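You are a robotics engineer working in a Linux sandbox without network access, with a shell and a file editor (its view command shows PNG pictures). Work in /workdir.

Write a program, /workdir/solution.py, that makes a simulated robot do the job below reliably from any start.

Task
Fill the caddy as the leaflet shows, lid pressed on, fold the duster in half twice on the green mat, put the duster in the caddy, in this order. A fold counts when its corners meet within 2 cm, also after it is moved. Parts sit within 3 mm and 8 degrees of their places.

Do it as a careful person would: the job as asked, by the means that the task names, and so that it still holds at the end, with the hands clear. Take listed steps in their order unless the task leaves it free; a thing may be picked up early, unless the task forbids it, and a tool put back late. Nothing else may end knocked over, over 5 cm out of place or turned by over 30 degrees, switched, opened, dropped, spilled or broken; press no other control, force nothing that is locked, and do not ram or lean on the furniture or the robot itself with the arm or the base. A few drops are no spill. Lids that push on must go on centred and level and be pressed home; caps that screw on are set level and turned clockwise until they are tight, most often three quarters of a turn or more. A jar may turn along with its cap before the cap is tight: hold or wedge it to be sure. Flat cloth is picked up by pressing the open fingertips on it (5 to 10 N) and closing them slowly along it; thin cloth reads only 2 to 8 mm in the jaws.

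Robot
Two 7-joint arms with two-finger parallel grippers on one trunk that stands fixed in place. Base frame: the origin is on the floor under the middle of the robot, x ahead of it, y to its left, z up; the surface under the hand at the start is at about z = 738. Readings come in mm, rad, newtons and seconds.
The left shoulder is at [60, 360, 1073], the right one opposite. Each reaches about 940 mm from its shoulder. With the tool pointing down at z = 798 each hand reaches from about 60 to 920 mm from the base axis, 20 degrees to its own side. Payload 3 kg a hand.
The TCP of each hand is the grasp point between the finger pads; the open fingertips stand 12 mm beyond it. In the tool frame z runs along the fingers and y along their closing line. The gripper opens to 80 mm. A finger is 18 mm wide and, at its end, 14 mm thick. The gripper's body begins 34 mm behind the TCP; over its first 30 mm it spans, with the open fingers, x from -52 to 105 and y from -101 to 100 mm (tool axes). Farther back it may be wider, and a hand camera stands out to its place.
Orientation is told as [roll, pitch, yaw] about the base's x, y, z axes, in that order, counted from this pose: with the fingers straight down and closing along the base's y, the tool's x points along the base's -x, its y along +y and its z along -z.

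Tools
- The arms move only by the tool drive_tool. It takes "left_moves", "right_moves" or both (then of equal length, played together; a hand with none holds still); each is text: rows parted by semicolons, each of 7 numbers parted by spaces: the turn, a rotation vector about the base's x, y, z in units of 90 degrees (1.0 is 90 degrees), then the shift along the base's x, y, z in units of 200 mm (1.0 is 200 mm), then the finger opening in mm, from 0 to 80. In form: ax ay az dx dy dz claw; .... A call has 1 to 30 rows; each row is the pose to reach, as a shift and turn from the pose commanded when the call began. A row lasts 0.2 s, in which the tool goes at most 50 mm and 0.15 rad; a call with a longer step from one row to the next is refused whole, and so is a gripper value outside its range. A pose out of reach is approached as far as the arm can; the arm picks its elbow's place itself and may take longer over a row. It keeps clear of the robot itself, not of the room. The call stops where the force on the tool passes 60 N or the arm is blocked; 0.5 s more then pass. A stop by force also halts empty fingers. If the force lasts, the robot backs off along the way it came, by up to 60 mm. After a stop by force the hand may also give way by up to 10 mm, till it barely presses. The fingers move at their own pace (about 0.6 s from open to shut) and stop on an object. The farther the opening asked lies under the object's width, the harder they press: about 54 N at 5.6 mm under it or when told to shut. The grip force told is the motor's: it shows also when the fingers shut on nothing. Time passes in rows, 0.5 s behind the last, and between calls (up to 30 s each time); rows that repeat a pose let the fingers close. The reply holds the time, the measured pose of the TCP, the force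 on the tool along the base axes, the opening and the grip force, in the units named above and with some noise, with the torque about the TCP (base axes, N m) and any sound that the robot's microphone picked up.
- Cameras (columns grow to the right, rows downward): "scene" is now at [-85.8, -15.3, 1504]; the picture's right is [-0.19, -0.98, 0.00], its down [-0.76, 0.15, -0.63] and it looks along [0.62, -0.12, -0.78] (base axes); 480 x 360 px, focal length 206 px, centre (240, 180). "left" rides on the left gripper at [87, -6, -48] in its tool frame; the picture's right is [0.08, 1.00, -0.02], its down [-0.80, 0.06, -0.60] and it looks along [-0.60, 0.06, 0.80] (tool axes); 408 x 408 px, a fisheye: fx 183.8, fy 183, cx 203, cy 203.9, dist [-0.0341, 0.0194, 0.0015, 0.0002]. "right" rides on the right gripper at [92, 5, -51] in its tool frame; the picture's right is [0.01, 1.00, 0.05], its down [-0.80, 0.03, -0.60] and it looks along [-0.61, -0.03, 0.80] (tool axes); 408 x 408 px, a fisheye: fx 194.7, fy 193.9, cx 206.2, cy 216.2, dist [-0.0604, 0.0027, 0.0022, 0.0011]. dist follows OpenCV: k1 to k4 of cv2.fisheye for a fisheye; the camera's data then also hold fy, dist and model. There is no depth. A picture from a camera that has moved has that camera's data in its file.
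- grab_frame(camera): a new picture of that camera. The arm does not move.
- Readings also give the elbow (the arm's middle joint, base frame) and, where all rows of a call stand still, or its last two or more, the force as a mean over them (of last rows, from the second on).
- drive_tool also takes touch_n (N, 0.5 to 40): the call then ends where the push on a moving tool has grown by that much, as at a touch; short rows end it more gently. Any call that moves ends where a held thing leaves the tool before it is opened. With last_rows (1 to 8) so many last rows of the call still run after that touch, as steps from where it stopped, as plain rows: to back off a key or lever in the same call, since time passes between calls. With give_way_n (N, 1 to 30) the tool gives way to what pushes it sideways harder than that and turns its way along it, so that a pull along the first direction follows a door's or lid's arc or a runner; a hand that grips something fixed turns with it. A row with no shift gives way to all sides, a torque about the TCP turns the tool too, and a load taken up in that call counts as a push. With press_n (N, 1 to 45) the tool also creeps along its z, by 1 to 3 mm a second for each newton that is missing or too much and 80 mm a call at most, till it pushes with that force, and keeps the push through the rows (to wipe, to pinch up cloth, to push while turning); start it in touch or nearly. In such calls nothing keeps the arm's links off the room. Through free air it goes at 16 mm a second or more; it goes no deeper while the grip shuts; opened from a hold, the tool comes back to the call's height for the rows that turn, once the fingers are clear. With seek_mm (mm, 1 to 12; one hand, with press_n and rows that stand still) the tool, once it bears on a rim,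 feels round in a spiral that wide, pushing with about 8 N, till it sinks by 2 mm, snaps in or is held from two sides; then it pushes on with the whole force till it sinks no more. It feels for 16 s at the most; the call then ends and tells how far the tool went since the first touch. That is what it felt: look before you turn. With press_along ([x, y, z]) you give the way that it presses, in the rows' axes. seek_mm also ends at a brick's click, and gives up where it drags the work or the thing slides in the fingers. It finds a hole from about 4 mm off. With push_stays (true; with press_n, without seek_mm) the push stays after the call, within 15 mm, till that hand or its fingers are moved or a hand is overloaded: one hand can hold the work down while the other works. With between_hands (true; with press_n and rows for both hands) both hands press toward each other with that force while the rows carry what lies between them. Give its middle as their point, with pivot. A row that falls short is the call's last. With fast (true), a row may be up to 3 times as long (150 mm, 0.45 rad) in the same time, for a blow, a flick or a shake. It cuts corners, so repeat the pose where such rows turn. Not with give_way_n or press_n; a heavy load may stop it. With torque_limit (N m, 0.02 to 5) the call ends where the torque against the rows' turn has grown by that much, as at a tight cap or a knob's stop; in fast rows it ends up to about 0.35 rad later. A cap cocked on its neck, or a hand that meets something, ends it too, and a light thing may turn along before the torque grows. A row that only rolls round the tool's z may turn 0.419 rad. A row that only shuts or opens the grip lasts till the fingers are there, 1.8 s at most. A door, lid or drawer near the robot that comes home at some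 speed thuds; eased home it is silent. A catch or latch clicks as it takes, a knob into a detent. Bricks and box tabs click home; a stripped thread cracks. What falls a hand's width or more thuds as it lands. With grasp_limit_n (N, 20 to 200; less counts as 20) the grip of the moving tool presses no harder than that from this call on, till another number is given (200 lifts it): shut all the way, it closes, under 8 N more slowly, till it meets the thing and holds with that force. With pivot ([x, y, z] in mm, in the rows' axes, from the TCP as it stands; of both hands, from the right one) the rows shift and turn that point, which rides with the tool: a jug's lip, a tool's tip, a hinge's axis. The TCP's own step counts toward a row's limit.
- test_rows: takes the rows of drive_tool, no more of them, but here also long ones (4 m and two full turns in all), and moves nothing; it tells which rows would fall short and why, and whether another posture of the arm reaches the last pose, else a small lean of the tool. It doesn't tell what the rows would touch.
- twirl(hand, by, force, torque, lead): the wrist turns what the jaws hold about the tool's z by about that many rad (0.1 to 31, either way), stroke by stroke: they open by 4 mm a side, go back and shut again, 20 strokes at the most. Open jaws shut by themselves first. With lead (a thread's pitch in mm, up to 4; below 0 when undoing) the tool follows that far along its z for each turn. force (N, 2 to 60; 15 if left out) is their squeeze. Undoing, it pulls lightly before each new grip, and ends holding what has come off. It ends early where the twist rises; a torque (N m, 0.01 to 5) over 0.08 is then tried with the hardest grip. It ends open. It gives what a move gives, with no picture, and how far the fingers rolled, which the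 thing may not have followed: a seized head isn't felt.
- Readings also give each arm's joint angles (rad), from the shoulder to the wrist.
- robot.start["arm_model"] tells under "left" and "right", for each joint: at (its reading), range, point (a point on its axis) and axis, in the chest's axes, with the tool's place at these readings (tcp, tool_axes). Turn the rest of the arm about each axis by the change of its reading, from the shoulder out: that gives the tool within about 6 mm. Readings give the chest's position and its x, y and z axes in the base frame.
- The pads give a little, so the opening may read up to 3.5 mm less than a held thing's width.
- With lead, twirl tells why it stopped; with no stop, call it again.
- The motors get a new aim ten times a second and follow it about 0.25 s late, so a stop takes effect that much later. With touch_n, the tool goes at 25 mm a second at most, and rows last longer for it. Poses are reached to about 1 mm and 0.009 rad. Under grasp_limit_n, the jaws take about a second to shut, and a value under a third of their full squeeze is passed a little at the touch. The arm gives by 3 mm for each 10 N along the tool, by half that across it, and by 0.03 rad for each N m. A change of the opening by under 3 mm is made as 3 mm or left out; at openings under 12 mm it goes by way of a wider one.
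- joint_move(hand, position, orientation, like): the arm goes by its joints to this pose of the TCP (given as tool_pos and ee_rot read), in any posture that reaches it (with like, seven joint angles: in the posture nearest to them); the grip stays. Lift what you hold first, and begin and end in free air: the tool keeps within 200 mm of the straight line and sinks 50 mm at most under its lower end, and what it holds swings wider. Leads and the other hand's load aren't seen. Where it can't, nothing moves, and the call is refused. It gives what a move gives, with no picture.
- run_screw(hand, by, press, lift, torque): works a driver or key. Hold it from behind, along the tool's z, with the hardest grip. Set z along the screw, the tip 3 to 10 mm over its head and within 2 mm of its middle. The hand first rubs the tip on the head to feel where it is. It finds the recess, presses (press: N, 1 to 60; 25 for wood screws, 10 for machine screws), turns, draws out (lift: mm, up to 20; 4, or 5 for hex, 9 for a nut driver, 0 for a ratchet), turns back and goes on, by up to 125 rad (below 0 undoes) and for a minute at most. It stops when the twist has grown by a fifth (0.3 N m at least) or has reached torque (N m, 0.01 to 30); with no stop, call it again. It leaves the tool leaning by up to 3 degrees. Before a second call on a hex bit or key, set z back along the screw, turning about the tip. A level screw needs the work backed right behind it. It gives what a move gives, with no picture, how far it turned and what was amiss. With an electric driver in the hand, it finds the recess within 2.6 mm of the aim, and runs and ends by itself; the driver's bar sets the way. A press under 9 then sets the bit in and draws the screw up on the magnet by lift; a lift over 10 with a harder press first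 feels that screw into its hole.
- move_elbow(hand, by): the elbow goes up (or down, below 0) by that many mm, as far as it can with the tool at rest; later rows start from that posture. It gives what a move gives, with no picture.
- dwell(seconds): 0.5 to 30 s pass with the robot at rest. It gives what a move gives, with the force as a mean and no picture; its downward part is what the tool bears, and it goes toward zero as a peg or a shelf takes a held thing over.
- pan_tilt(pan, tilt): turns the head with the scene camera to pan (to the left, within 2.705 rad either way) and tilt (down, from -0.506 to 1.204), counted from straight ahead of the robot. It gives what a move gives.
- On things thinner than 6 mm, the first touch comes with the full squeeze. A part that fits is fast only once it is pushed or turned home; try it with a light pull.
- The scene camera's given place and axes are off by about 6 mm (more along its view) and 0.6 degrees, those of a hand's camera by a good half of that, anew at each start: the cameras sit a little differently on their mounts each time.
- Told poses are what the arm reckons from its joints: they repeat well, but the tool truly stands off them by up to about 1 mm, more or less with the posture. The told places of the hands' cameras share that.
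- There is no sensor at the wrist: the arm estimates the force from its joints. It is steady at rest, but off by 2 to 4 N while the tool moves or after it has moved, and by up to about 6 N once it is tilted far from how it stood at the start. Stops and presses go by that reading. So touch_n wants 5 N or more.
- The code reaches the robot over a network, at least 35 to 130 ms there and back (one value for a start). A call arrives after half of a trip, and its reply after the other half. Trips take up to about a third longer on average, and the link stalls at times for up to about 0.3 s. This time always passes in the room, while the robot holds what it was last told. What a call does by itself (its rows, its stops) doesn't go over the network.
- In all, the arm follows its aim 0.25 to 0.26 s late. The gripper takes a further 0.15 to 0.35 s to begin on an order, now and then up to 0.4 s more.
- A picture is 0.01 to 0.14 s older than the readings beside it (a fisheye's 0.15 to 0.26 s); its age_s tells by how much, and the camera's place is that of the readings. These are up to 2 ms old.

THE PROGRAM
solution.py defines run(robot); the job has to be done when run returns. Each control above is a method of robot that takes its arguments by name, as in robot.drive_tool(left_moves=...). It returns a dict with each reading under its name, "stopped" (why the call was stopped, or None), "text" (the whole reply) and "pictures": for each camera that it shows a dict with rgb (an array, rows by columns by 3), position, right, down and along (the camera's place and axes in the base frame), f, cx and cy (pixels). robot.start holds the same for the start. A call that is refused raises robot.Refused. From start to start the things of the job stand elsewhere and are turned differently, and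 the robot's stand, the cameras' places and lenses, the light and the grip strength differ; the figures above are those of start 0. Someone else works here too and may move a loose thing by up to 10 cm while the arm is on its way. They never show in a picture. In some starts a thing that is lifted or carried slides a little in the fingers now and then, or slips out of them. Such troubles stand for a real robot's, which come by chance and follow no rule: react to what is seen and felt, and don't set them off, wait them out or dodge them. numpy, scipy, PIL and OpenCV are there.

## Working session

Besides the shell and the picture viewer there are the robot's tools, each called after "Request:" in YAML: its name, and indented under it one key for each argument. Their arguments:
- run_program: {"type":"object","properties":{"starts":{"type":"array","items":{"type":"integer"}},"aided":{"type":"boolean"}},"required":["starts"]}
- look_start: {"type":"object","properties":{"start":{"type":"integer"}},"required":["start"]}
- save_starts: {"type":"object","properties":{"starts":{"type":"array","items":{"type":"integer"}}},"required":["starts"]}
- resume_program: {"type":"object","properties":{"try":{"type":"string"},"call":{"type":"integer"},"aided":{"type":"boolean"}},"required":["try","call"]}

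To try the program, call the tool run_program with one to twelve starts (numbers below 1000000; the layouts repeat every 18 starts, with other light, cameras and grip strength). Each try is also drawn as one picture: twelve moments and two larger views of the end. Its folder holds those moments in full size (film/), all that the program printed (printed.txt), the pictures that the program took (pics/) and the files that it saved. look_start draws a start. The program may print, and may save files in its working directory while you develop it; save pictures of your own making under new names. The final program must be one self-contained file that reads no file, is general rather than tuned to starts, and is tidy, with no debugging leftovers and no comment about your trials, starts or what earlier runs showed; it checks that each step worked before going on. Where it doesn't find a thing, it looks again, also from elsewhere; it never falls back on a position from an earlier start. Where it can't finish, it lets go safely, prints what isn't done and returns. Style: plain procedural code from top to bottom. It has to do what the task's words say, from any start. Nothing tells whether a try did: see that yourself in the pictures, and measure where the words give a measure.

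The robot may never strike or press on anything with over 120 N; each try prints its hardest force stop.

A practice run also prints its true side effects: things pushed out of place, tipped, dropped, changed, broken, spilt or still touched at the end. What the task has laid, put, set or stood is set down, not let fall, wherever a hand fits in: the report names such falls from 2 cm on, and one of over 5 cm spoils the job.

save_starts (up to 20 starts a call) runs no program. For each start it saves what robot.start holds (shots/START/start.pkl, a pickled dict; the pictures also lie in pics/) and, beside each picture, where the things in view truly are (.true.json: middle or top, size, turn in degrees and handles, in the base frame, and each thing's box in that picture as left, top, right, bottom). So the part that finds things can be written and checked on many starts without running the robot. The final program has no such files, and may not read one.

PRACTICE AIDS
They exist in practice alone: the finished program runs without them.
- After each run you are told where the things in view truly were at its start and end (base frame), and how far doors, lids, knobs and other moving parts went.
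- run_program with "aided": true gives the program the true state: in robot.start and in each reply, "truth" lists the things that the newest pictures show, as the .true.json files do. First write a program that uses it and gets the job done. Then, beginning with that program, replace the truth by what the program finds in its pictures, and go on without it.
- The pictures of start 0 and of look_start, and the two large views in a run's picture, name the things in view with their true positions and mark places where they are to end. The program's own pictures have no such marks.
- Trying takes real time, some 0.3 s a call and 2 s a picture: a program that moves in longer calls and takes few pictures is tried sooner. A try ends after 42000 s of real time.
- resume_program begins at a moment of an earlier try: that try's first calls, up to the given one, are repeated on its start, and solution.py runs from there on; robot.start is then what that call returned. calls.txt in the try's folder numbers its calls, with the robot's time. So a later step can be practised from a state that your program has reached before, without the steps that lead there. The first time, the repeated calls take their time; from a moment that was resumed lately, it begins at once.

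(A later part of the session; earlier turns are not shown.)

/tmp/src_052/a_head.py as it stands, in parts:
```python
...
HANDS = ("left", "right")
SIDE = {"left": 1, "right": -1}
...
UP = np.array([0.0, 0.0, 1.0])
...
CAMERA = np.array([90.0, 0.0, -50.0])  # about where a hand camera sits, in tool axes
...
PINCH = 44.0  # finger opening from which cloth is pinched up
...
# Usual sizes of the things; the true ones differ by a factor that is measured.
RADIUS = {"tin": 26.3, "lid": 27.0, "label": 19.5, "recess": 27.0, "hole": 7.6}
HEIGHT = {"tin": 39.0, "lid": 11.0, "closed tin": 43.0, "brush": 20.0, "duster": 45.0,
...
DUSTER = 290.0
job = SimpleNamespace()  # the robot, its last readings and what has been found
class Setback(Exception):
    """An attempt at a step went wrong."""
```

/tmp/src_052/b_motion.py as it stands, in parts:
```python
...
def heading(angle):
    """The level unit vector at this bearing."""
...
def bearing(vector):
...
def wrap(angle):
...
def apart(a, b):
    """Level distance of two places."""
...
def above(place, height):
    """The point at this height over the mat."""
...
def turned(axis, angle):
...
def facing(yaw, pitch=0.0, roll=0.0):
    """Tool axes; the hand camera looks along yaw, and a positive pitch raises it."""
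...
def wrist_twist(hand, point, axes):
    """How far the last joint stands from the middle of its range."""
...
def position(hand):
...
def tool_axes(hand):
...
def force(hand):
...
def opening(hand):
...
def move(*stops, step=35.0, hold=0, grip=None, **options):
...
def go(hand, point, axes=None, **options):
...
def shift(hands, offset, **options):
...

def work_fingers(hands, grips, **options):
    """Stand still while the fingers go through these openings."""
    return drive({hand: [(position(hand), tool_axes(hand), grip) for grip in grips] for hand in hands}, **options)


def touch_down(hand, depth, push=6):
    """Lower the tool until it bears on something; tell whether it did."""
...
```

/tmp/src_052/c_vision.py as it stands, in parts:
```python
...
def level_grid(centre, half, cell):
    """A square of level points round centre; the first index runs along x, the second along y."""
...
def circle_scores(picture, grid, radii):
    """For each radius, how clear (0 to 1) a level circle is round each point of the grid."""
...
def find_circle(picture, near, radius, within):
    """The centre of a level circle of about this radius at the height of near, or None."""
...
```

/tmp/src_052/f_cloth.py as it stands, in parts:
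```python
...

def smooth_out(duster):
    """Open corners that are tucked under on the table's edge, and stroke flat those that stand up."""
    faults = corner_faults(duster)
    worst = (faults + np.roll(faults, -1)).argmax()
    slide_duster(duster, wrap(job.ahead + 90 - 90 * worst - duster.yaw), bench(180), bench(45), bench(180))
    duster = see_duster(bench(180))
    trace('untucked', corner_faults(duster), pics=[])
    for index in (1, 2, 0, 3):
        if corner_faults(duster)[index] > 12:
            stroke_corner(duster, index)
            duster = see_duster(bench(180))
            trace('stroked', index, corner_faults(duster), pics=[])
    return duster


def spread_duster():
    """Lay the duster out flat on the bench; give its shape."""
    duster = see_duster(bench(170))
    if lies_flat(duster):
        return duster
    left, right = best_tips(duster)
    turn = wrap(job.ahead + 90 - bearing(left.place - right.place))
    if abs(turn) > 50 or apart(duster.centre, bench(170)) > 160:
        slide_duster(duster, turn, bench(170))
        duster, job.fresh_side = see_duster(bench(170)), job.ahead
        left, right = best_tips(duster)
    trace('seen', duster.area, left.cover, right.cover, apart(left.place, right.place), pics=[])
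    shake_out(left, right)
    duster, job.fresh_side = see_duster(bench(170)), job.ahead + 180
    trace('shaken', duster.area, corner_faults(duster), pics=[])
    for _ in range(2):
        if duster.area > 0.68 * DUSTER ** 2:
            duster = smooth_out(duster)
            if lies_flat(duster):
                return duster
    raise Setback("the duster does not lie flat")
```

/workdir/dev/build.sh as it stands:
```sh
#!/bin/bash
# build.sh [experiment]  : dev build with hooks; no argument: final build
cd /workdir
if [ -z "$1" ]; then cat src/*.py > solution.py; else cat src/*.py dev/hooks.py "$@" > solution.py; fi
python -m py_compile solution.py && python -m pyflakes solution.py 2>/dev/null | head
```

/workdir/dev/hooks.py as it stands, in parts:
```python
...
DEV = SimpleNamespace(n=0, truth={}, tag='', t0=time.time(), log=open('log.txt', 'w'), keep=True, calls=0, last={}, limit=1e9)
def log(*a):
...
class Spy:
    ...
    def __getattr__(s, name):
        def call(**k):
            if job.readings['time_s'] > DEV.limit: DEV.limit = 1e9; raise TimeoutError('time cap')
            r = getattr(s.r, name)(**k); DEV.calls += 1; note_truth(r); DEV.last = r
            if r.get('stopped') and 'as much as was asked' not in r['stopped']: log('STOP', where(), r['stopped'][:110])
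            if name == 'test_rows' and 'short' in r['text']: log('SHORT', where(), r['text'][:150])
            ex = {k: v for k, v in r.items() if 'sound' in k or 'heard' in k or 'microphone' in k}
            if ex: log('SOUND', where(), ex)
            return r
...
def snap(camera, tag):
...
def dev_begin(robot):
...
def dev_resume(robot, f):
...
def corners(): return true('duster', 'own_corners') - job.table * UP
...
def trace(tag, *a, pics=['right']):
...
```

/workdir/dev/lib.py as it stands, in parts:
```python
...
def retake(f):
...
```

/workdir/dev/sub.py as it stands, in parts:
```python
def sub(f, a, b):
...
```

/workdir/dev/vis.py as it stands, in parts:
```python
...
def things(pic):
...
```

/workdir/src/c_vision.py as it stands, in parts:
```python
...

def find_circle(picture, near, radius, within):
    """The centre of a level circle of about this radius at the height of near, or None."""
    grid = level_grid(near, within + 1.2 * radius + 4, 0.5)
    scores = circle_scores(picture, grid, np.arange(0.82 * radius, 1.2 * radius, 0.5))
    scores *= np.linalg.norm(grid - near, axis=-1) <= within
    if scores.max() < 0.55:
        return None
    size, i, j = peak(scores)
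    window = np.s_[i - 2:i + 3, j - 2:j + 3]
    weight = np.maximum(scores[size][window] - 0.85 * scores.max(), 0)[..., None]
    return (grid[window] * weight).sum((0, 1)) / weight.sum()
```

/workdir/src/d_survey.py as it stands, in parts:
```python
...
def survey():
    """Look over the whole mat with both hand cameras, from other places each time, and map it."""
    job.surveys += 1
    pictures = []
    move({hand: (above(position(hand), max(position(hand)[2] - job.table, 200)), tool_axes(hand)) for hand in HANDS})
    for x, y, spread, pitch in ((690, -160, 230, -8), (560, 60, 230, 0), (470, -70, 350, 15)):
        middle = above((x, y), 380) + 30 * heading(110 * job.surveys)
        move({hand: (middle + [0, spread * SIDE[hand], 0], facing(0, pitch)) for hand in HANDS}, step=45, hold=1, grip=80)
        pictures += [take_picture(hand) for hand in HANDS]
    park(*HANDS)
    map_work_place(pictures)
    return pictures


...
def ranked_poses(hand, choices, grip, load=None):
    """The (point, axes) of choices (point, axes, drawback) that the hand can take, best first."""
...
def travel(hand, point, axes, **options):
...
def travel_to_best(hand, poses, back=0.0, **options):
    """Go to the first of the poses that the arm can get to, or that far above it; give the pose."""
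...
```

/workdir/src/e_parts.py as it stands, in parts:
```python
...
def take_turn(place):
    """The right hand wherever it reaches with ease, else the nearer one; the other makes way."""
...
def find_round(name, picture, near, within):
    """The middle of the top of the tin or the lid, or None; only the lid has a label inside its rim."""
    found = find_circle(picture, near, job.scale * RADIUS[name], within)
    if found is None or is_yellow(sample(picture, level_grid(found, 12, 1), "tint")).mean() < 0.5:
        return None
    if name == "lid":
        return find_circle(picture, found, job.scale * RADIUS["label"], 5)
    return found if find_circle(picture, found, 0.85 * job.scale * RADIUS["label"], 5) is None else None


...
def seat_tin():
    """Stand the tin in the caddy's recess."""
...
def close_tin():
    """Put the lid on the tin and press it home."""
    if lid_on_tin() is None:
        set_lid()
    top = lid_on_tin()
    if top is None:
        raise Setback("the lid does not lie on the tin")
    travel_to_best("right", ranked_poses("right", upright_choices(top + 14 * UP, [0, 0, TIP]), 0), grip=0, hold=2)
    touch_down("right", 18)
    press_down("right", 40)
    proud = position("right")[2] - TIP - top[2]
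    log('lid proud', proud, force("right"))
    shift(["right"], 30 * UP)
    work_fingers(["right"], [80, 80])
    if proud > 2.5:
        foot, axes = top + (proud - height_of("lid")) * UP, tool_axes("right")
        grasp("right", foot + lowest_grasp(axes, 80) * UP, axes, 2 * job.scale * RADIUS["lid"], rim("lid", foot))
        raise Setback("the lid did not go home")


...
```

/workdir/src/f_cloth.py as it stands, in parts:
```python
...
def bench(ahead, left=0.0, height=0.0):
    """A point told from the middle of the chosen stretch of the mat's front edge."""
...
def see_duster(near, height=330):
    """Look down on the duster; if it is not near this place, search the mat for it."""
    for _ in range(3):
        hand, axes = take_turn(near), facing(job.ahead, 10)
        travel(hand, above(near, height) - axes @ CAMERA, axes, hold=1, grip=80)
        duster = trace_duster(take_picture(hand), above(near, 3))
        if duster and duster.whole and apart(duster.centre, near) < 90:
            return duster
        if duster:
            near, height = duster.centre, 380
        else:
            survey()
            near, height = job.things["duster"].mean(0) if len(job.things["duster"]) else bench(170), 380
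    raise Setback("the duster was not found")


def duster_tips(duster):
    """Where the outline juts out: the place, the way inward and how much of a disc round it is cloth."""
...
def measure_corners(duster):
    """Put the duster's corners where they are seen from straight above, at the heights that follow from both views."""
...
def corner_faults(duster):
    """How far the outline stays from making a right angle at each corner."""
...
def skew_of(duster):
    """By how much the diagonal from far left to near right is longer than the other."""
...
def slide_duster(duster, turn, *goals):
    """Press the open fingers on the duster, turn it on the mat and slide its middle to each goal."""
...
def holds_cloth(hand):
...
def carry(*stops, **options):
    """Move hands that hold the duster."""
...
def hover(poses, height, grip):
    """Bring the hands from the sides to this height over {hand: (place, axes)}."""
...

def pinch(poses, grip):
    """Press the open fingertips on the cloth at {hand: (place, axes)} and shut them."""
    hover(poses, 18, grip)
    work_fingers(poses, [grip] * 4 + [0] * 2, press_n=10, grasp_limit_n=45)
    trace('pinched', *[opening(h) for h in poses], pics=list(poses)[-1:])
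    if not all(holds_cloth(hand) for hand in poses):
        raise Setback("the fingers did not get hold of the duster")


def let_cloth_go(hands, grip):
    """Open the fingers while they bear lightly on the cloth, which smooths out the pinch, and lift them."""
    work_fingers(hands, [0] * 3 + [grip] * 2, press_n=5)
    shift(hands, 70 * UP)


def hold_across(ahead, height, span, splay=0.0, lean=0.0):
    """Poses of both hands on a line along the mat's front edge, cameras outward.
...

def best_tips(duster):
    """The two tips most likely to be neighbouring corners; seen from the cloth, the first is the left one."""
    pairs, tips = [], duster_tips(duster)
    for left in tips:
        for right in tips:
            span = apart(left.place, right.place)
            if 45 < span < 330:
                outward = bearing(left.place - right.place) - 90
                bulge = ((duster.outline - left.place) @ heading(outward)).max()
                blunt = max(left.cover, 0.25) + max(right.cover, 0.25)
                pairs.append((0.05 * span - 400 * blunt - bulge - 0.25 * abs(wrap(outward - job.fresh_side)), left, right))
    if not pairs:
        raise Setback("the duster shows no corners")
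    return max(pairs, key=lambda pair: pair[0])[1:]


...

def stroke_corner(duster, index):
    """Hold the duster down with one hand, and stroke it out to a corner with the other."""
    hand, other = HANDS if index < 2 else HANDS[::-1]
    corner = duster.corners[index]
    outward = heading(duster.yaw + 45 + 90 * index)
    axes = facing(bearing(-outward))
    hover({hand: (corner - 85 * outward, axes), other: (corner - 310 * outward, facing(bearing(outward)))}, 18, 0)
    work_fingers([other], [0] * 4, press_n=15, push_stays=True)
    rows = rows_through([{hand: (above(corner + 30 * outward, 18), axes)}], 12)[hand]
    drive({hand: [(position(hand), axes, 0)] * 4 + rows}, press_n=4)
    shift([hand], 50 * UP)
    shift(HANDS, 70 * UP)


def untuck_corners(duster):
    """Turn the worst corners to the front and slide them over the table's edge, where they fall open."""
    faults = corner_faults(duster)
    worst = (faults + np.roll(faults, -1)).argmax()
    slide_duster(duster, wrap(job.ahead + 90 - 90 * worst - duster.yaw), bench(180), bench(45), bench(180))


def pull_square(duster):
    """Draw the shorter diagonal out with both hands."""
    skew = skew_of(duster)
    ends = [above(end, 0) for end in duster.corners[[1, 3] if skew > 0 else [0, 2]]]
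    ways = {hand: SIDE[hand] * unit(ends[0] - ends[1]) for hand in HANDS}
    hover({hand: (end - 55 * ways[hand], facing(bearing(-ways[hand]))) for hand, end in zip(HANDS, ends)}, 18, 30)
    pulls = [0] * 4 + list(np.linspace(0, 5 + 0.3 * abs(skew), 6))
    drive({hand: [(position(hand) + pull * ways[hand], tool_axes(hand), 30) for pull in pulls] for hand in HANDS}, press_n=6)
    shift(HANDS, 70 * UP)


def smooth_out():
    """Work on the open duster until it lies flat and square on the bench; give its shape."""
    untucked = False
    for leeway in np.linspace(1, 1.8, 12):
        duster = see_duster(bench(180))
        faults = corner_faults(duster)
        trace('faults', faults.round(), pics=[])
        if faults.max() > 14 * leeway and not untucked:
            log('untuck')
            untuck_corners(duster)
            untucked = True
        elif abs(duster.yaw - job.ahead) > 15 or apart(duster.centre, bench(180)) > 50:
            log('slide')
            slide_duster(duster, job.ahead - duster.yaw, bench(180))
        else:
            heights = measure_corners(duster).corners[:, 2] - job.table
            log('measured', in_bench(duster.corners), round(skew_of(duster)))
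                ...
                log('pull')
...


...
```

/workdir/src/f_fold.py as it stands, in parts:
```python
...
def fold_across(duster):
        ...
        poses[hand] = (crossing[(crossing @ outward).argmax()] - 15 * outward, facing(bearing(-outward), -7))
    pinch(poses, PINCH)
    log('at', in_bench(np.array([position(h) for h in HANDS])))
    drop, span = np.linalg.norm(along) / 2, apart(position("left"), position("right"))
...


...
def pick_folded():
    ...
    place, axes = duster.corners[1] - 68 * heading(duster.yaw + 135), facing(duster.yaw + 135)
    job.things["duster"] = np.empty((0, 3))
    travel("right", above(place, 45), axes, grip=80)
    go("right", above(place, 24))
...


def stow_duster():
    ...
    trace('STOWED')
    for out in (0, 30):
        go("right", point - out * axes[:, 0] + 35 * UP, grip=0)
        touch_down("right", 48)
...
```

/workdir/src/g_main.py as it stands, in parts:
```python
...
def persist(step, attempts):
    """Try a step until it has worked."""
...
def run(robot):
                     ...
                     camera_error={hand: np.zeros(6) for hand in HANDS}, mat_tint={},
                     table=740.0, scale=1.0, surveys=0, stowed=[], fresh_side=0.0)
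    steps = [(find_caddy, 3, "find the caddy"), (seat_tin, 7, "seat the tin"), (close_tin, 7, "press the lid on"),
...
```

View /tmp/a.png

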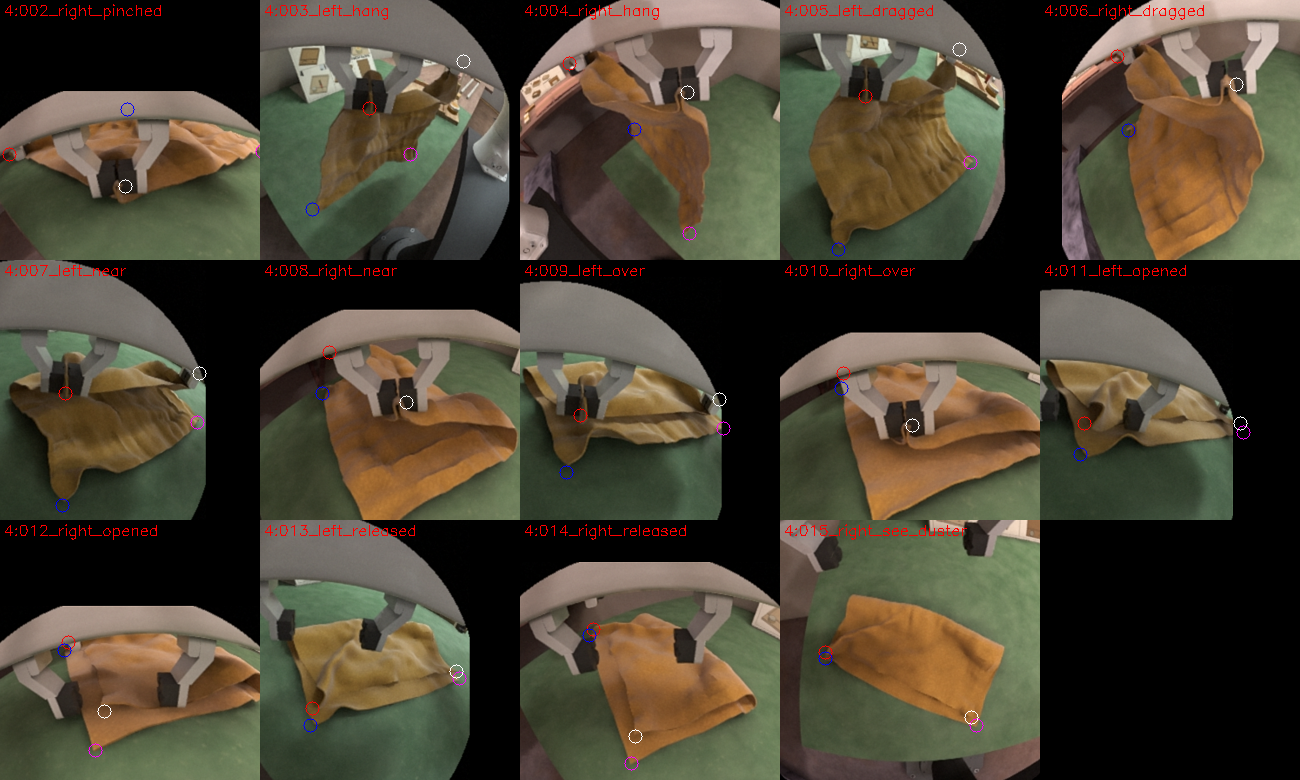

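```bash
cd /workdir && sed -i 's/^ims=\[\]/ims=[]; job.ahead=0/' dev/masks.py && python dev/masks.py 6 0.55 $(head -12 dev/heaps.txt) && cat > /tmp/t.py <<'E'
exec(open('/workdir/dev/lib.py').read())
for f in sorted(glob.glob('runs/*/snap_*close_tin.pkl'))[:14]+sorted(glob.glob('runs/*/snap_*seat_tin.pkl'))[-14:]:
    try: p=retake(f)
    except Exception as e: print(f,e); continue
    T=vis.things(p); out=[]
    if 'wax tin' not in T: continue
    tin=T['wax tin']; lid=T.get('tin lid'); on=lid and apart(lid['centre'],tin['centre'])<5 and lid['foot_top_z'][1]-tin['foot_top_z'][1]<12
    t=lid if on else tin
    top=np.array([*t['centre'][:2],t['foot_top_z'][1]])
    g=level_grid(top,42,0.5); R=np.arange(15,29,1.0); s=circle_scores(p,g,R*job.scale)*(np.linalg.norm(g-top,axis=-1)<=6)
    print(f[5:22],'LID' if on else 'tin',(s.max((1,2))*100).astype(int))
E
python /tmp/t.py
```

```text
035_start0/snap_0 tin [ 4  4  9 19 27 35 38 40 46 78 89 92 72 54]
035_start0/snap_0 LID [35 37 37 45 75 89 75 59 67 61 57 69 79 62]
037_start1/snap_0 tin [ 7 11 19 27 34 35 39 45 72 85 78 54 54 51]
037_start1/snap_0 LID [42 46 51 83 92 83 53 63 65 56 60 72 61 55]
037_start16/snap_ tin [ 6  7 15 26 32 39 41 43 71 89 89 75 54 51]
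037_start16/snap_ LID [37 38 40 59 89 87 64 67 68 64 63 77 76 53]
037_start3/snap_0 tin [ 4  5 11 21 30 37 38 41 62 80 86 75 53 48]
037_start3/snap_0 LID [35 37 35 46 81 81 58 65 63 55 66 78 64 47]
037_start6/snap_0 tin [ 5  9 19 28 33 38 39 44 75 87 88 71 55 52]
037_start6/snap_0 LID [37 40 44 70 91 86 51 63 62 60 56 80 70 52]
039_start0/snap_0 tin [ 4  4 16 24 32 37 39 44 70 89 92 80 62 59]
039_start0/snap_0 LID [37 39 40 58 86 84 52 61 61 56 56 68 58 55]
039_start10/snap_ tin [ 4  1 13 23 30 36 39 43 76 88 90 66 56 54]
039_start10/snap_ LID [38 39 45 70 89 78 44 59 58 52 57 72 52 53]
039_start17/snap_ tin [ 6 16 22 29 32 36 37 46 73 79 66 53 49 41]
039_start17/snap_ tin [ 8 13 23 31 33 35 38 44 75 84 79 59 49 47]
039_start2/snap_0 tin [16 20 24 28 32 33 39 52 70 74 65 55 46 36]
039_start2/snap_0 tin [ 4 14 23 30 34 39 41 49 79 86 91 76 59 55]
039_start4/snap_0 tin [ 5  5 13 23 29 36 39 46 56 57 49 39 32 28]
039_start4/snap_0 tin [ 6  7 17 25 29 34 38 44 79 90 88 64 53 49]
039_start5/snap_0 tin [ 8  9 18 27 30 34 36 43 67 79 70 58 50 45]
039_start5/snap_0 tin [ 8  7 12 24 31 35 36 40 55 79 86 76 53 52]
039_start7/snap_0 tin [ 4  6 14 21 28 34 38 41 61 76 70 60 51 45]
039_start7/snap_0 tin [ 3  5 15 25 31 35 37 41 69 86 83 60 55 51]
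039_start8/snap_0 tin [ 5  9 18 25 27 30 34 39 62 74 62 52 47 39]
039_start8/snap_0 tin [ 7  6 15 24 30 34 35 40 62 77 76 56 52 50]
039_start9/snap_0 tin [11 22 30 33 38 40 46 51 79 86 79 68 56 48]
039_start9/snap_0 tin [ 8 15 24 31 37 38 42 48 83 90 87 61 59 54]
```

View /tmp/a.png

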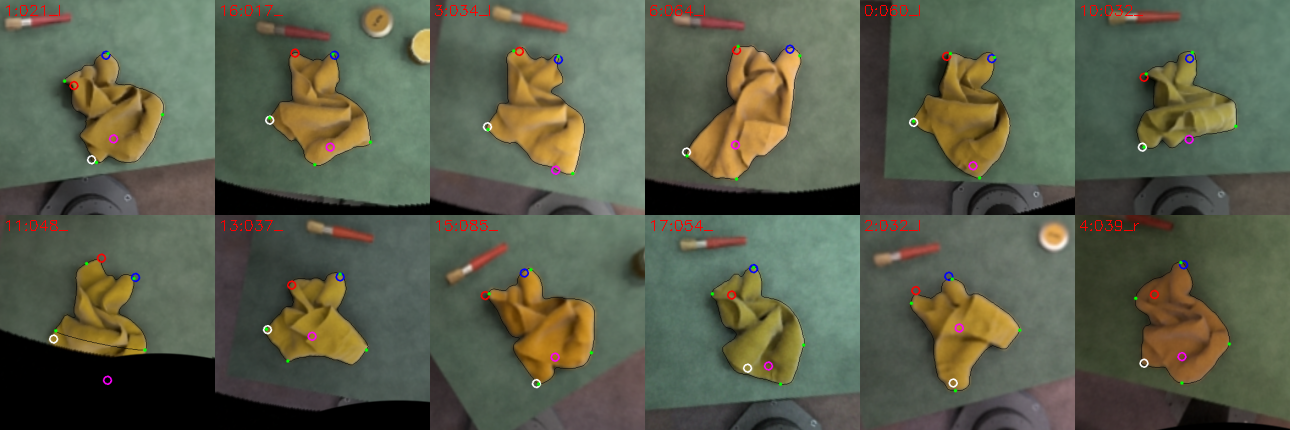

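```bash
cd /workdir && cat > /tmp/e.py <<'E'
exec(open('/workdir/dev/sub.py').read())
sub('src/c_vision.py','def find_circle(picture, near, radius, within):','def find_circle(picture, near, radius, within, slack=0.19):')
sub('src/c_vision.py','np.arange(0.82 * radius, 1.2 * radius, 0.5)','np.arange((1 - slack) * radius, (1 + slack) * radius, 0.5)')
sub('src/e_parts.py','''    if name == "lid":
        return find_circle(picture, found, job.scale * RADIUS["label"], 5)
    return found if find_circle(picture, found, 0.85 * job.scale * RADIUS["label"], 5) is None else None
''','''    label = find_circle(picture, found, job.scale * RADIUS["label"], 5, 0.1)
    if name == "lid":
        return label
    return found if label is None else None
''')
sub('src/a_head.py','"label": 19.5','"label": 19.2')
sub('src/e_parts.py','''    if proud > 2.5:
''','''    if proud < -2.5:
        raise Setback("the lid does not lie on the tin")
    if proud > 2.5:
''')
sub('src/d_survey.py','''    pictures = []
    move({hand: (above(position(hand), max''','''    pictures = []
    for hand in HANDS:
        unwind(hand)
    move({hand: (above(position(hand), max''')
sub('src/b_motion.py','''def work_fingers(''','''def unwind(hand):
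    """Bring an arm whose elbow or wrist has swung round back to the posture that it began in."""
    if np.abs(job.readings[hand + "_joint angles"])[[2, 4]].max() > 1.3:
        go(hand, above(position(hand), 380))
        job.readings.update(job.robot.joint_move(hand=hand, position=above((500, 220 * SIDE[hand]), 400).tolist(),
                                                 orientation=[0, 0, 0], like=list(job.robot.start[hand + "_joint angles"])))


def work_fingers(''')
sub('src/f_cloth.py','''        hand, axes = take_turn(near), facing(job.ahead, 10)
        travel(hand, above(near, height) - axes @ CAMERA, axes, hold=1, grip=80)
''','''        hand, choices = take_turn(near), []
        for turn, pitch in ((0, 10), (0, 5), (-90 * SIDE[hand], 10), (180, 10)):
            for short in (0, 40, 80, 160):
                eye, axes = above(near, height) - short * heading(job.ahead), facing(job.ahead + turn, pitch)
                choices.append((eye - axes @ CAMERA, axes, 0.2 * abs(turn) + short - 4 * pitch))
        travel_to_best(hand, ranked_poses(hand, choices, 80), hold=1, grip=80)
''')
E
python /tmp/e.py; grep -h "lid proud" runs/03[579]*/log.txt | awk '{print $5}' | tr '\n' ' '; tail -8 runs/057_start0/log.txt | cut -c1-220; cat dev/x_cloth.py
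```

```text
-0.54 -0.37 0.12 -0.38 -0.47 -0.44 0.31 -0.21 0.04 -0.69 [286 345] CRASH ^^^^^^^^^^^^^^^^^^^^^^^^^^^
  File "solution.py", line 533, in travel
    arrive(*route(hand, point, axes), step=25 if hand in job.load else 40, **options)
    ~~~~~~^^^^^^^^^^^^^^^^^^^^^^^^^^^^^^^^^^^^^^^^^^^^^^^^^^^^^^^^^^^^^^^^^^^^^^^^^^^
  File "solution.py", line 179, in arrive
    raise Setback(stopped or "a hand did not get to its place")
<run_path>.Setback: a hand did not get to its place

import glob
def run(robot):
    s = os.getcwd().split('start')[-1]
    try:
        if robot.start['time_s'] > 5:
            dev_resume(robot, glob.glob(f'/workdir/runs/039_start{s}/snap*end.pkl')[0][14:])
        else:
            dev_begin(robot); DEV.keep = False
            persist(find_caddy, 3)
            for step in (seat_tin, close_tin, stand_brush): persist(step, 7)
        survey(); choose_bench(); log('bench', job.edge, job.ahead); job.fresh_side = 0; DEV.keep = True; snap('right', 'bench')
        DEV.limit = job.readings['time_s'] + 300
        d = persist(spread_duster, 4); trace('FLAT', d.area, d.depth, d.width, corner_faults(d), pics=[])
    except Exception as e:
        log('CRASH', traceback.format_exc()[-400:])
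    snap('right', 'end')
```

```bash
cd /workdir && cp -r src /tmp/src_057 && cat > /tmp/e.py <<'E'
exec(open('/workdir/dev/sub.py').read())
s=open('/workdir/src/f_cloth.py').read()
a=s.index('def best_tips('); b=s.index('def stroke_corner(')
s=s[:a]+'''def draw_out(tip):
    """Lift the duster by one tip and trail it over the mat, which pulls a heap apart."""
    hand, place = take_turn(tip.place), above(tip.place + 22 * tip.inward, 18)
    choices = [(place + 40 * UP, facing(bearing(tip.inward) + turn), 0.3 * turn) for turn in (0, 180)]
    axes = travel_to_best(hand, ranked_poses(hand, choices, PINCH), grip=PINCH)[1]
    go(hand, place)
    pinch([hand], PINCH)
    way = [(170, -200, 420), (170, -170, 330), (170, 190, 19)]
    if job.variant:
        way = [(-35, -110, 420), (-35, -110, 190), (40, -60, 50), (290, 190, 19)]
    points = [bench(ahead, SIDE[hand] * aside, height) for ahead, aside, height in way]
    trailing = turned(UP, bearing(points[-2] - points[-1]) - bearing(tip.inward)) @ axes
    carry({hand: (above(place, 300), axes)}, *({hand: (point, trailing)} for point in points))
    let_cloth_go([hand], PINCH)


def corner_pair(duster):
    """Two tips that look like neighbouring corners, or None; seen from the cloth, the first is the left one."""
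    pairs, tips = [], duster_tips(duster)
    for left in tips:
        for right in tips:
            span = apart(left.place, right.place)
            bulge = ((duster.outline - left.place) @ heading(bearing(left.place - right.place) - 90)).max()
            blunt = max(left.cover, 0.25) + max(right.cover, 0.25)
            if 190 < span < 315 and bulge < 35 and blunt < 0.66:
                pairs.append((0.2 * span - 400 * blunt - bulge, left, right))
    return max(pairs, key=lambda pair: pair[0])[1:] if pairs else None


def shake_out(left, right):
    """Lift the duster by two tips, draw them apart, and pull it back onto the mat over the front edge."""
    line, poses = bearing(left.place - right.place), {}
    leeway = np.interp(apart(left.place, right.place), [190, 260], [10, 50])
    for hand, tip in zip(HANDS, (left, right)):
        along = line + 90 + 90 * SIDE[hand]
        poses[hand] = (tip.place + 22 * tip.inward, facing(along + np.clip(wrap(bearing(tip.inward) - along), -leeway, leeway)))
    hover(poses, 18, PINCH)
    pinch(HANDS, PINCH)
    span = apart(position("left"), position("right"))
    carry({hand: (above(position(hand), 200), tool_axes(hand)) for hand in HANDS}, hold_across(120, 330, span))
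    move(hold_across(120, 330, max(span, 225)), step=10, touch_n=5)
    span = apart(position("left"), position("right"))
    trace('stretched', span, (force('right') - force('left'))[1] / 2)
    splay = np.interp(span, [150, 230], [0, 40])
    carry(*(hold_across(ahead, height, span, splay) for ahead, height in ((-35, 330), (-35, 190), (40, 50), (295, 19))))
    let_cloth_go(HANDS, PINCH)


'''+s[b:]
a=s.index('def untuck_corners('); b=s.index('def pull_square(')
s=s[:a]+'''def drape_sides(duster):
    """Slide each side in turn over the table's edge, where tucks fall open; give the duster's shape."""
    for turn in (0, 90, 90, 90):
        slide_duster(duster, job.ahead + turn - duster.yaw, bench(180), bench(45), bench(180))
        duster = see_duster(bench(180))
        trace('draped', round(duster.area / DUSTER ** 2, 2), corner_faults(duster).round(), pics=[])
    return duster


'''+s[b:]
a=s.index('def smooth_out(')
s=s[:a]+'''def smooth_out(duster):
    """Work on the open duster until it lies flat and square on the bench; give its shape."""
    for leeway in np.linspace(1, 1.8, 8):
        if abs(duster.yaw - job.ahead) > 15 or apart(duster.centre, bench(180)) > 50:
            log('slide')
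            slide_duster(duster, job.ahead - duster.yaw, bench(180))
        else:
            heights = measure_corners(duster).corners[:, 2] - job.table
            flaws = np.maximum(corner_faults(duster) / 14, heights / 24)
            trace('measured', round(duster.area / DUSTER ** 2, 2), corner_faults(duster).round(), heights.round(), round(skew_of(duster)), pics=[])
            if flaws.max() > leeway:
                log('stroke', flaws.argmax())
                stroke_corner(duster, flaws.argmax())
            elif abs(skew_of(duster)) > 7 * leeway:
                log('pull')
                pull_square(duster)
            else:
                return duster
        duster = see_duster(bench(180))
    raise Setback("the duster does not lie flat")


def spread_duster():
    """Lay the duster out flat on the bench; give its shape."""
    duster, drawn_out = see_duster(bench(170)), False
    for _ in range(12):
        pair = corner_pair(duster) if drawn_out or duster.area > 0.55 * DUSTER ** 2 else None
        trace('seen', round(duster.area / DUSTER ** 2, 2), pair and np.array([100 * pair[0].cover, 100 * pair[1].cover, apart(pair[0].place, pair[1].place)]).round(), pics=[])
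        if duster.area > 0.7 * DUSTER ** 2:
            duster = drape_sides(duster)
            if duster.area > 0.85 * DUSTER ** 2:
                return smooth_out(duster)
            pair = corner_pair(duster)
        if pair is None:
            log('draw out')
            draw_out(min(duster_tips(duster), key=lambda tip: tip.cover))
            drawn_out = True
        else:
            turn = wrap(job.ahead + 90 - bearing(pair[0].place - pair[1].place))
            if abs(turn) > 35 or apart(duster.centre, bench(170)) > 100:
                log('turn', turn)
                slide_duster(duster, turn, bench(180))
            else:
                log('shake')
                shake_out(*pair)
                drawn_out = False
        duster = see_duster(bench(170))
    raise Setback("the duster did not fall open")
'''
a=s.index('def pinch('); b=s.index('def let_cloth_go(')
s=s[:a]+'''def pinch(hands, grip):
    """Press the open fingertips on the cloth under them and shut them."""
    work_fingers(hands, [grip] * 4 + [0] * 2, press_n=10, grasp_limit_n=45)
    trace('pinched', *[opening(h) for h in hands], pics=list(hands)[-1:])
    if not all(holds_cloth(hand) for hand in hands):
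        raise Setback("the fingers did not get hold of the duster")


'''+s[b:]
s=s.replace('''        if duster and duster.whole and apart(duster.centre, near) < 90:
''','''        if duster and duster.whole and apart(duster.centre, near) < 90:
            job.things["duster"] = np.empty((0, 3))
''')
open('/workdir/src/f_cloth.py','w').write(s)
sub('src/f_fold.py','    pinch(poses, PINCH)\n','    hover(poses, 18, PINCH)\n    pinch(HANDS, PINCH)\n')
sub('src/f_fold.py','    job.things["duster"] = np.empty((0, 3))\n','')
sub('src/f_fold.py','''    for out in (0, 30):
        go("right", point - out * axes[:, 0] + 35 * UP, grip=0)''','''    work_fingers(["right"], [0, 0])
    for out in (0, 30):
        go("right", point - out * axes[:, 0] + 35 * UP)''')
sub('src/g_main.py',', fresh_side=0.0','')
E
python /tmp/e.py && cat > dev/x_full.py <<'E'
def run(robot):
    try:
        dev_begin(robot); DEV.keep = False; job.variant = int(os.getcwd().split('start')[-1]) % 2
        persist(find_caddy, 3)
        for step in (seat_tin, close_tin, stand_brush): persist(step, 7)
        DEV.keep = True; snap('right', 'filled'); log('FILLED', job.scale)
        DEV.limit = job.readings['time_s'] + 750
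        persist(fold_duster, 4); persist(stow_duster, 1)
    except Exception as e:
        log('CRASH', traceback.format_exc()[-400:])
    snap('right', 'end')
E
cat > dev/x_try.py <<'E'
def run(robot):
    try:
        dev_resume(robot, '050_start4/snap_023_right_see_duster.pkl'); DEV.limit = job.readings['time_s'] + 400; job.variant = 1
        persist(fold_duster, 2)
    except Exception as e:
        log('CRASH', traceback.format_exc()[-400:])
E
dev/build.sh dev/x_try.py
```

```text
(no output)
```

Request:
resume_program:
  try: "039_start4"
  call: 185
  aided: true

```text
start 4: the program ran to its end; ended at 666 s after 220 calls; force stops 0; side effects: duster is still touched; picture: runs/060_start4/film.png
truly, at the start (base frame, mm): wax tin middle [678.0, -187.0, 757.0], turned 179.0 degrees; wax brush middle [609.0, 47.0, 746.0], turned 157.0 degrees; tin lid middle [693.0, -3.0, 742.0], turned -31.0 degrees; duster middle [422.0, -33.0, 752.0], its own corners [[473.0, 18.0, 737.0], [527.0, -35.0, 750.0], [360.0, -32.0, 737.0], [348.0, 37.0, 737.0]], 25% lying open; green mat top [592.0, -269.0, 736.0], turned -104.0 degrees; caddy top [427.0, -528.0, 742.0], turned -84.0 degrees; caddy middle [389.0, -532.0, 752.0], turned -84.0 degrees; ladder rung middle [320.0, -753.0, 836.0], turned -104.0 degrees; ladder rung middle [375.0, -767.0, 836.0], turned -104.0 degrees; ladder rung middle [265.0, -740.0, 836.0], turned -104.0 degrees; waxing caddy leaflet middle [817.0, -337.0, 863.0], turned -104.0 degrees
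truly, at the end (base frame, mm): wax brush middle [283.0, -601.0, 803.0], turned -124.0 degrees; duster middle [464.0, 14.0, 742.0], its own corners [[596.0, 56.0, 754.0], [377.0, 100.0, 770.0], [438.0, 74.0, 740.0], [570.0, 64.0, 742.0]], 37% lying open; green mat top [592.0, -269.0, 736.0], turned -104.0 degrees; caddy top [427.0, -529.0, 742.0], turned -84.0 degrees
```

```bash
cd /workdir && cut -c1-190 runs/060_start4/log.txt | head -60; python dev/vis.py raw /tmp/a.png 6 150 1.35 runs/060_start4/snap_*.pkl
```

```text
[17 283] seen 0.28 None | [[171,9,1],[236,-30,14],[73,-67,1],[45,-2,1]] 0.25 [77,70,168,126,124,193]
[17 283] draw out
[24 298] pinched 2.00 | [[180,9,1],[233,-30,31],[72,-67,1],[44,-2,1]] 0.25 [72,71,168,137,132,193]
[36 320] seen 0.48 [21.,30.,305.] | [[42,-137,13],[304,-201,15],[45,-106,1],[-23,-66,-60]] 0.46 [269,99,276,120,34,361]
[36 320] turn 87.80
[45 340] seen 0.55 [21.,31.,304.] | [[209,-104,12],[285,153,14],[178,-101,1],[129,-206,3]] 0.50 [268,117,276,130,33,392]
[45 340] shake
[49 351] pinched 1.80 2.60 | [[204,-107,21],[285,149,19],[180,-108,1],[160,-211,2]] 0.46 [268,105,278,115,31,381]
[52 355] stretched 271.84 0.20 | [[134,23,99],[120,147,335],[112,-103,222],[156,-139,198]] 0.21 [267,61,274,191,178,319]
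[59 374] seen 0.80 [28.,26.,312.] | [[46,45,1],[317,141,10],[197,-111,1],[168,-218,1]] 0.72 [288,110,280,289,218,389]
[68 395] draped 0.81 [12.,9.,8.,26.] | [[25,144,1],[313,141,3],[122,-59,1],[43,-145,1]] 0.74 [288,117,277,290,225,393]
[77 417] draped 0.81 [25.,12.,31.,8.] | [[-14,2,-21],[175,205,2],[195,-70,1],[197,-186,1]] 0.75 [279,116,276,283,222,391]
[87 441] draped 0.86 [9.,24.,7.,7.] | [[289,-164,1],[6,-106,3],[212,62,1],[329,127,1]] 0.78 [289,134,266,294,239,398]
[96 464] draped 0.87 [6.,10.,22.,7.] | [[329,135,1],[306,-154,2],[83,17,1],[37,137,1]] 0.79 [290,128,281,292,273,396]
[97 464] SHORT in_reach<travel_to_best<look_at right hand would fall short: row 12, 13, 14, 15, 16, 17, 18, 19, 20, 21, 22, 23, 24, 25, 26, 27 (row 12: joint 1 at its end (1 is at the should
[98 464] SHORT in_reach<travel_to_best<look_at right hand would fall short: row 11, 12, 13, 14, 15, 16 (row 11: joint 1 at its end (1 is at the shoulder); short by 14.0 mm and 0.227 rad; ano
[99 464] SHORT in_reach<travel_to_best<look_at right hand would fall short: row 8, 9, 10, 11 (row 8: joint 1 at its end (1 is at the shoulder); short by 11.0 mm and 0.052 rad; another postur
[104 473] SHORT in_reach<travel_to_best<look_at right hand would fall short: row 6, 7, 8, 9, 10, 11, 12 (row 6: joint 1 at its end (1 is at the shoulder); short by 29.0 mm and 0.0 rad; anoth
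[105 473] SHORT in_reach<travel_to_best<look_at right hand would fall short: row 3, 4, 5, 6, 7, 8, 9, 10, 11, 12 (row 3: joint 1 at its end (1 is at the shoulder); short by 14.0 mm and 0.017
[114 484] measured 0.87 [6.,10.,22.,7.] [4.,13.,61.,6.] -70 | [[329,135,1],[306,-154,2],[83,17,1],[37,137,1]] 0.79 [290,128,281,292,273,396]
[114 484] stroke 2
[124 507] slide
[134 525] SHORT in_reach<travel_to_best<look_at right hand would fall short: row 6, 7, 8, 9 (row 6: joint 1 at its end (1 is at the shoulder); short by 30.0 mm and 0.087 rad; another posture
[135 525] SHORT in_reach<travel_to_best<look_at right hand would fall short: row 12, 13, 14, 15, 16, 17, 18, 19, 20, 21, 22, 23, 24, 25, 26, 27 (row 12: joint 1 at its end (1 is at the shoul
[136 525] SHORT in_reach<travel_to_best<look_at right hand would fall short: row 10, 11, 12, 13, 14, 15, 16 (row 10: joint 1 at its end (1 is at the shoulder); short by 5.0 mm and 0.07 rad; 
[141 534] SHORT in_reach<travel_to_best<look_at right hand would fall short: row 6, 7, 8, 9, 10, 11, 12 (row 6: joint 1 at its end (1 is at the shoulder); short by 13.0 mm and 0.0 rad; anoth
[142 534] SHORT in_reach<travel_to_best<look_at right hand would fall short: row 3, 4, 5, 6, 7, 8, 9, 10, 11, 12 (row 3: joint 1 at its end (1 is at the shoulder); short by 18.0 mm and 0.017
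[151 545] measured 0.88 [6.,11.,21.,11.] [5.,9.,24.,6.] -40 | [[299,139,1],[296,-150,1],[39,-35,2],[7,113,1]] 0.80 [289,151,282,293,313,391]
[151 545] stroke 2
[162 567] SHORT in_reach<travel_to_best<look_at right hand would fall short: row 6, 7, 8, 9 (row 6: joint 1 at its end (1 is at the shoulder); short by 29.0 mm and 0.087 rad; another posture
[163 567] SHORT in_reach<travel_to_best<look_at right hand would fall short: row 12, 13, 14, 15, 16, 17, 18, 19, 20, 21, 22, 23, 24, 25, 26, 27 (row 12: joint 1 at its end (1 is at the shoul
[164 567] SHORT in_reach<travel_to_best<look_at right hand would fall short: row 10, 11, 12, 13, 14, 15, 16 (row 10: joint 1 at its end (1 is at the shoulder); short by 4.0 mm and 0.052 rad;
[169 576] SHORT in_reach<travel_to_best<look_at right hand would fall short: row 7, 8, 9, 10, 11, 12 (row 7: joint 1 at its end (1 is at the shoulder); short by 21.0 mm and 0.0 rad; another 
[170 576] SHORT in_reach<travel_to_best<look_at right hand would fall short: row 3, 4, 5, 6, 7, 8, 9, 10, 11, 12 (row 3: joint 1 at its end (1 is at the shoulder); short by 4.0 mm and 0.0 ra
[179 588] measured 0.83 [6.,10.,10.,10.] [6.,11.,8.,6.] 0 | [[298,137,1],[283,-149,1],[25,-47,2],[17,107,1]] 0.75 [286,155,277,283,329,369]
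[183 598] pinched 2.20 3.30 | [[287,137,1],[258,-154,2],[42,-56,1],[36,113,1]] 0.69 [293,168,238,253,312,347]
[183 598] at [[159,113,15],[150,-96,15]]
[187 602] hang 209.04 | [[98,124,31],[115,-158,36],[110,-85,44],[97,96,31]] 0.14 [283,181,74,28,209,255]
[194 622] ONCE 153.41 271.04 | [[47,122,19],[51,-124,25],[68,-70,5],[47,97,5]] 0.41 [246,168,60,29,194,221]
[204 642] SHORT in_reach<travel_to_best<look_at right hand would fall short: row 6, 7, 8 (row 6: joint 1 at its end (1 is at the shoulder); short by 27.0 mm and 0.052 rad; another posture of
[205 642] SHORT in_reach<travel_to_best<look_at right hand would fall short: row 10, 11, 12, 13, 14, 15, 16, 17, 18, 19, 20, 21, 22 (row 10: joint 1 at its end (1 is at the shoulder); short 
[217 654] turned 273.12 151.61 | [[299,76,19],[45,63,32],[108,53,4],[273,75,5]] 0.42 [255,167,70,29,193,231]
[220 666] CRASH ", line 231, in take_picture
    picture = dict(job.robot.grab_frame(camera=hand)["pictures"][hand])
                   ~~~~~~~~~~~~~~~~~~~~^^^^^^^^^^^^^
  File "solution.py", line 1346, in call
    if job.readings['time_s'] > DEV.limit: DEV.limit = 1e9; raise TimeoutError('time cap')
                                                            ^^^^^^^^^^^^^^^^^^^^^^^^^^^^^^
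TimeoutError: time cap
```

View /tmp/a.png

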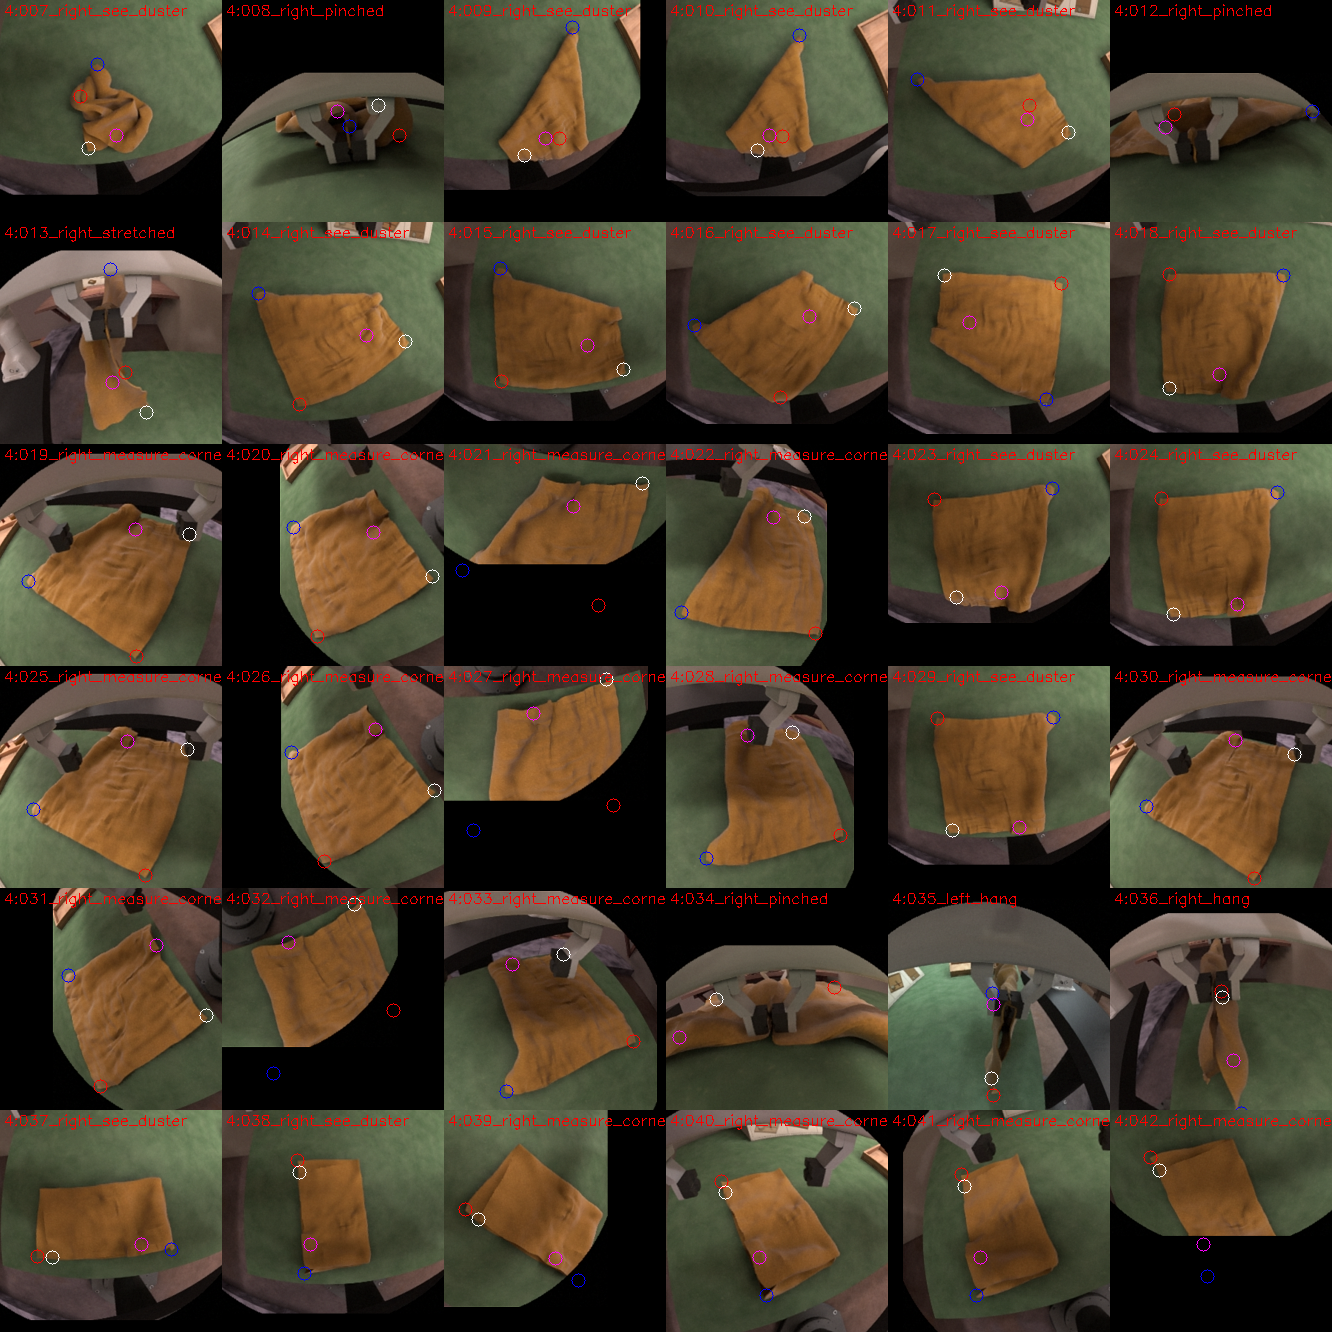

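```bash
cd /workdir && sed -i "s/            if name == 'test_rows' and 'short' in r\['text'\]: log('SHORT', where(), r\['text'\]\[:150\])/            if name == 'test_rows' and 'short' in r['text'] and getattr(DEV, 'short', 0): log('SHORT', where(), r['text'][:150])/" dev/hooks.py && cat > dev/x_try.py <<'E'
def drape(duster, side):
    depth = ndimage.distance_transform_edt(duster.mask)
    cloth, middle = duster.grid[depth > min(40, 0.8 * depth.max())], duster.grid[duster.mask].mean(0)
    start = cloth[((cloth - middle) @ heading(side) + np.abs((cloth - middle) @ heading(side + 90))).argmin()]
    hand, turn = take_turn(start), wrap(job.ahead + 180 - side)
    axes = min((facing(side + flip) for flip in (0, 180)),
               key=lambda axes: abs(wrist_twist(hand, start, axes) + turn / 2))
    travel(hand, above(start, 70), axes, grip=50)
    touch_down(hand, 62)
    offset, axes = turned(UP, turn) @ (position(hand) - above(middle, 0)), turned(UP, turn) @ axes
    move(*({hand: (goal, axes)} for goal in (bench(180) + offset, bench(28, 0, offset[2]))), step=20, press_n=5, hold=3)
    trace('out', pics=[hand])
    move({hand: (bench(290, 0, position(hand)[2] - job.table + 3), axes)}, step=20, press_n=5)
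    shift([hand], 70 * UP)

def run(robot):
    try:
        dev_resume(robot, '050_start4/snap_023_right_see_duster.pkl'); DEV.limit = job.readings['time_s'] + 300
        d = see_duster(bench(170)); trace('heap', pics=[])
        for turn in (0, 180, 90, 180, 90, 180, 90, 180):
            drape(d, (d.yaw if d.area > 0.6 * DUSTER ** 2 else job.ahead) + 180 + turn)
            d = see_duster(bench(170)); trace('draped', round(d.area / DUSTER ** 2, 2), pics=[])
    except Exception as e:
        log('CRASH', traceback.format_exc()[-400:])
E
dev/build.sh dev/x_try.py
```

```text
(no output)
```

Request:
resume_program:
  try: "039_start4"
  call: 185
  aided: true

```text
start 4: the program ran to its end; ended at 496 s after 100 calls; force stops 0; side effects: none; picture: runs/061_start4/film.png
truly, at the start (base frame, mm): wax tin middle [678.0, -187.0, 757.0], turned 179.0 degrees; wax brush middle [609.0, 47.0, 746.0], turned 157.0 degrees; tin lid middle [693.0, -3.0, 742.0], turned -31.0 degrees; duster middle [422.0, -33.0, 752.0], its own corners [[473.0, 18.0, 737.0], [527.0, -35.0, 750.0], [360.0, -32.0, 737.0], [348.0, 37.0, 737.0]], 25% lying open; green mat top [592.0, -269.0, 736.0], turned -104.0 degrees; caddy top [427.0, -528.0, 742.0], turned -84.0 degrees; caddy middle [389.0, -532.0, 752.0], turned -84.0 degrees; ladder rung middle [320.0, -753.0, 836.0], turned -104.0 degrees; ladder rung middle [375.0, -767.0, 836.0], turned -104.0 degrees; ladder rung middle [265.0, -740.0, 836.0], turned -104.0 degrees; waxing caddy leaflet middle [817.0, -337.0, 863.0], turned -104.0 degrees
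truly, at the end (base frame, mm): wax tin middle [273.0, -498.0, 770.0], turned -159.0 degrees; tin lid middle [273.0, -498.0, 789.0], turned 170.0 degrees; duster middle [476.0, 7.0, 739.0], its own corners [[369.0, 181.0, 737.0], [645.0, 114.0, 739.0], [587.0, -166.0, 738.0], [304.0, -101.0, 738.0]], 97% lying open; green mat top [592.0, -269.0, 736.0], turned -104.0 degrees; caddy top [427.0, -529.0, 742.0], turned -84.0 degrees
```

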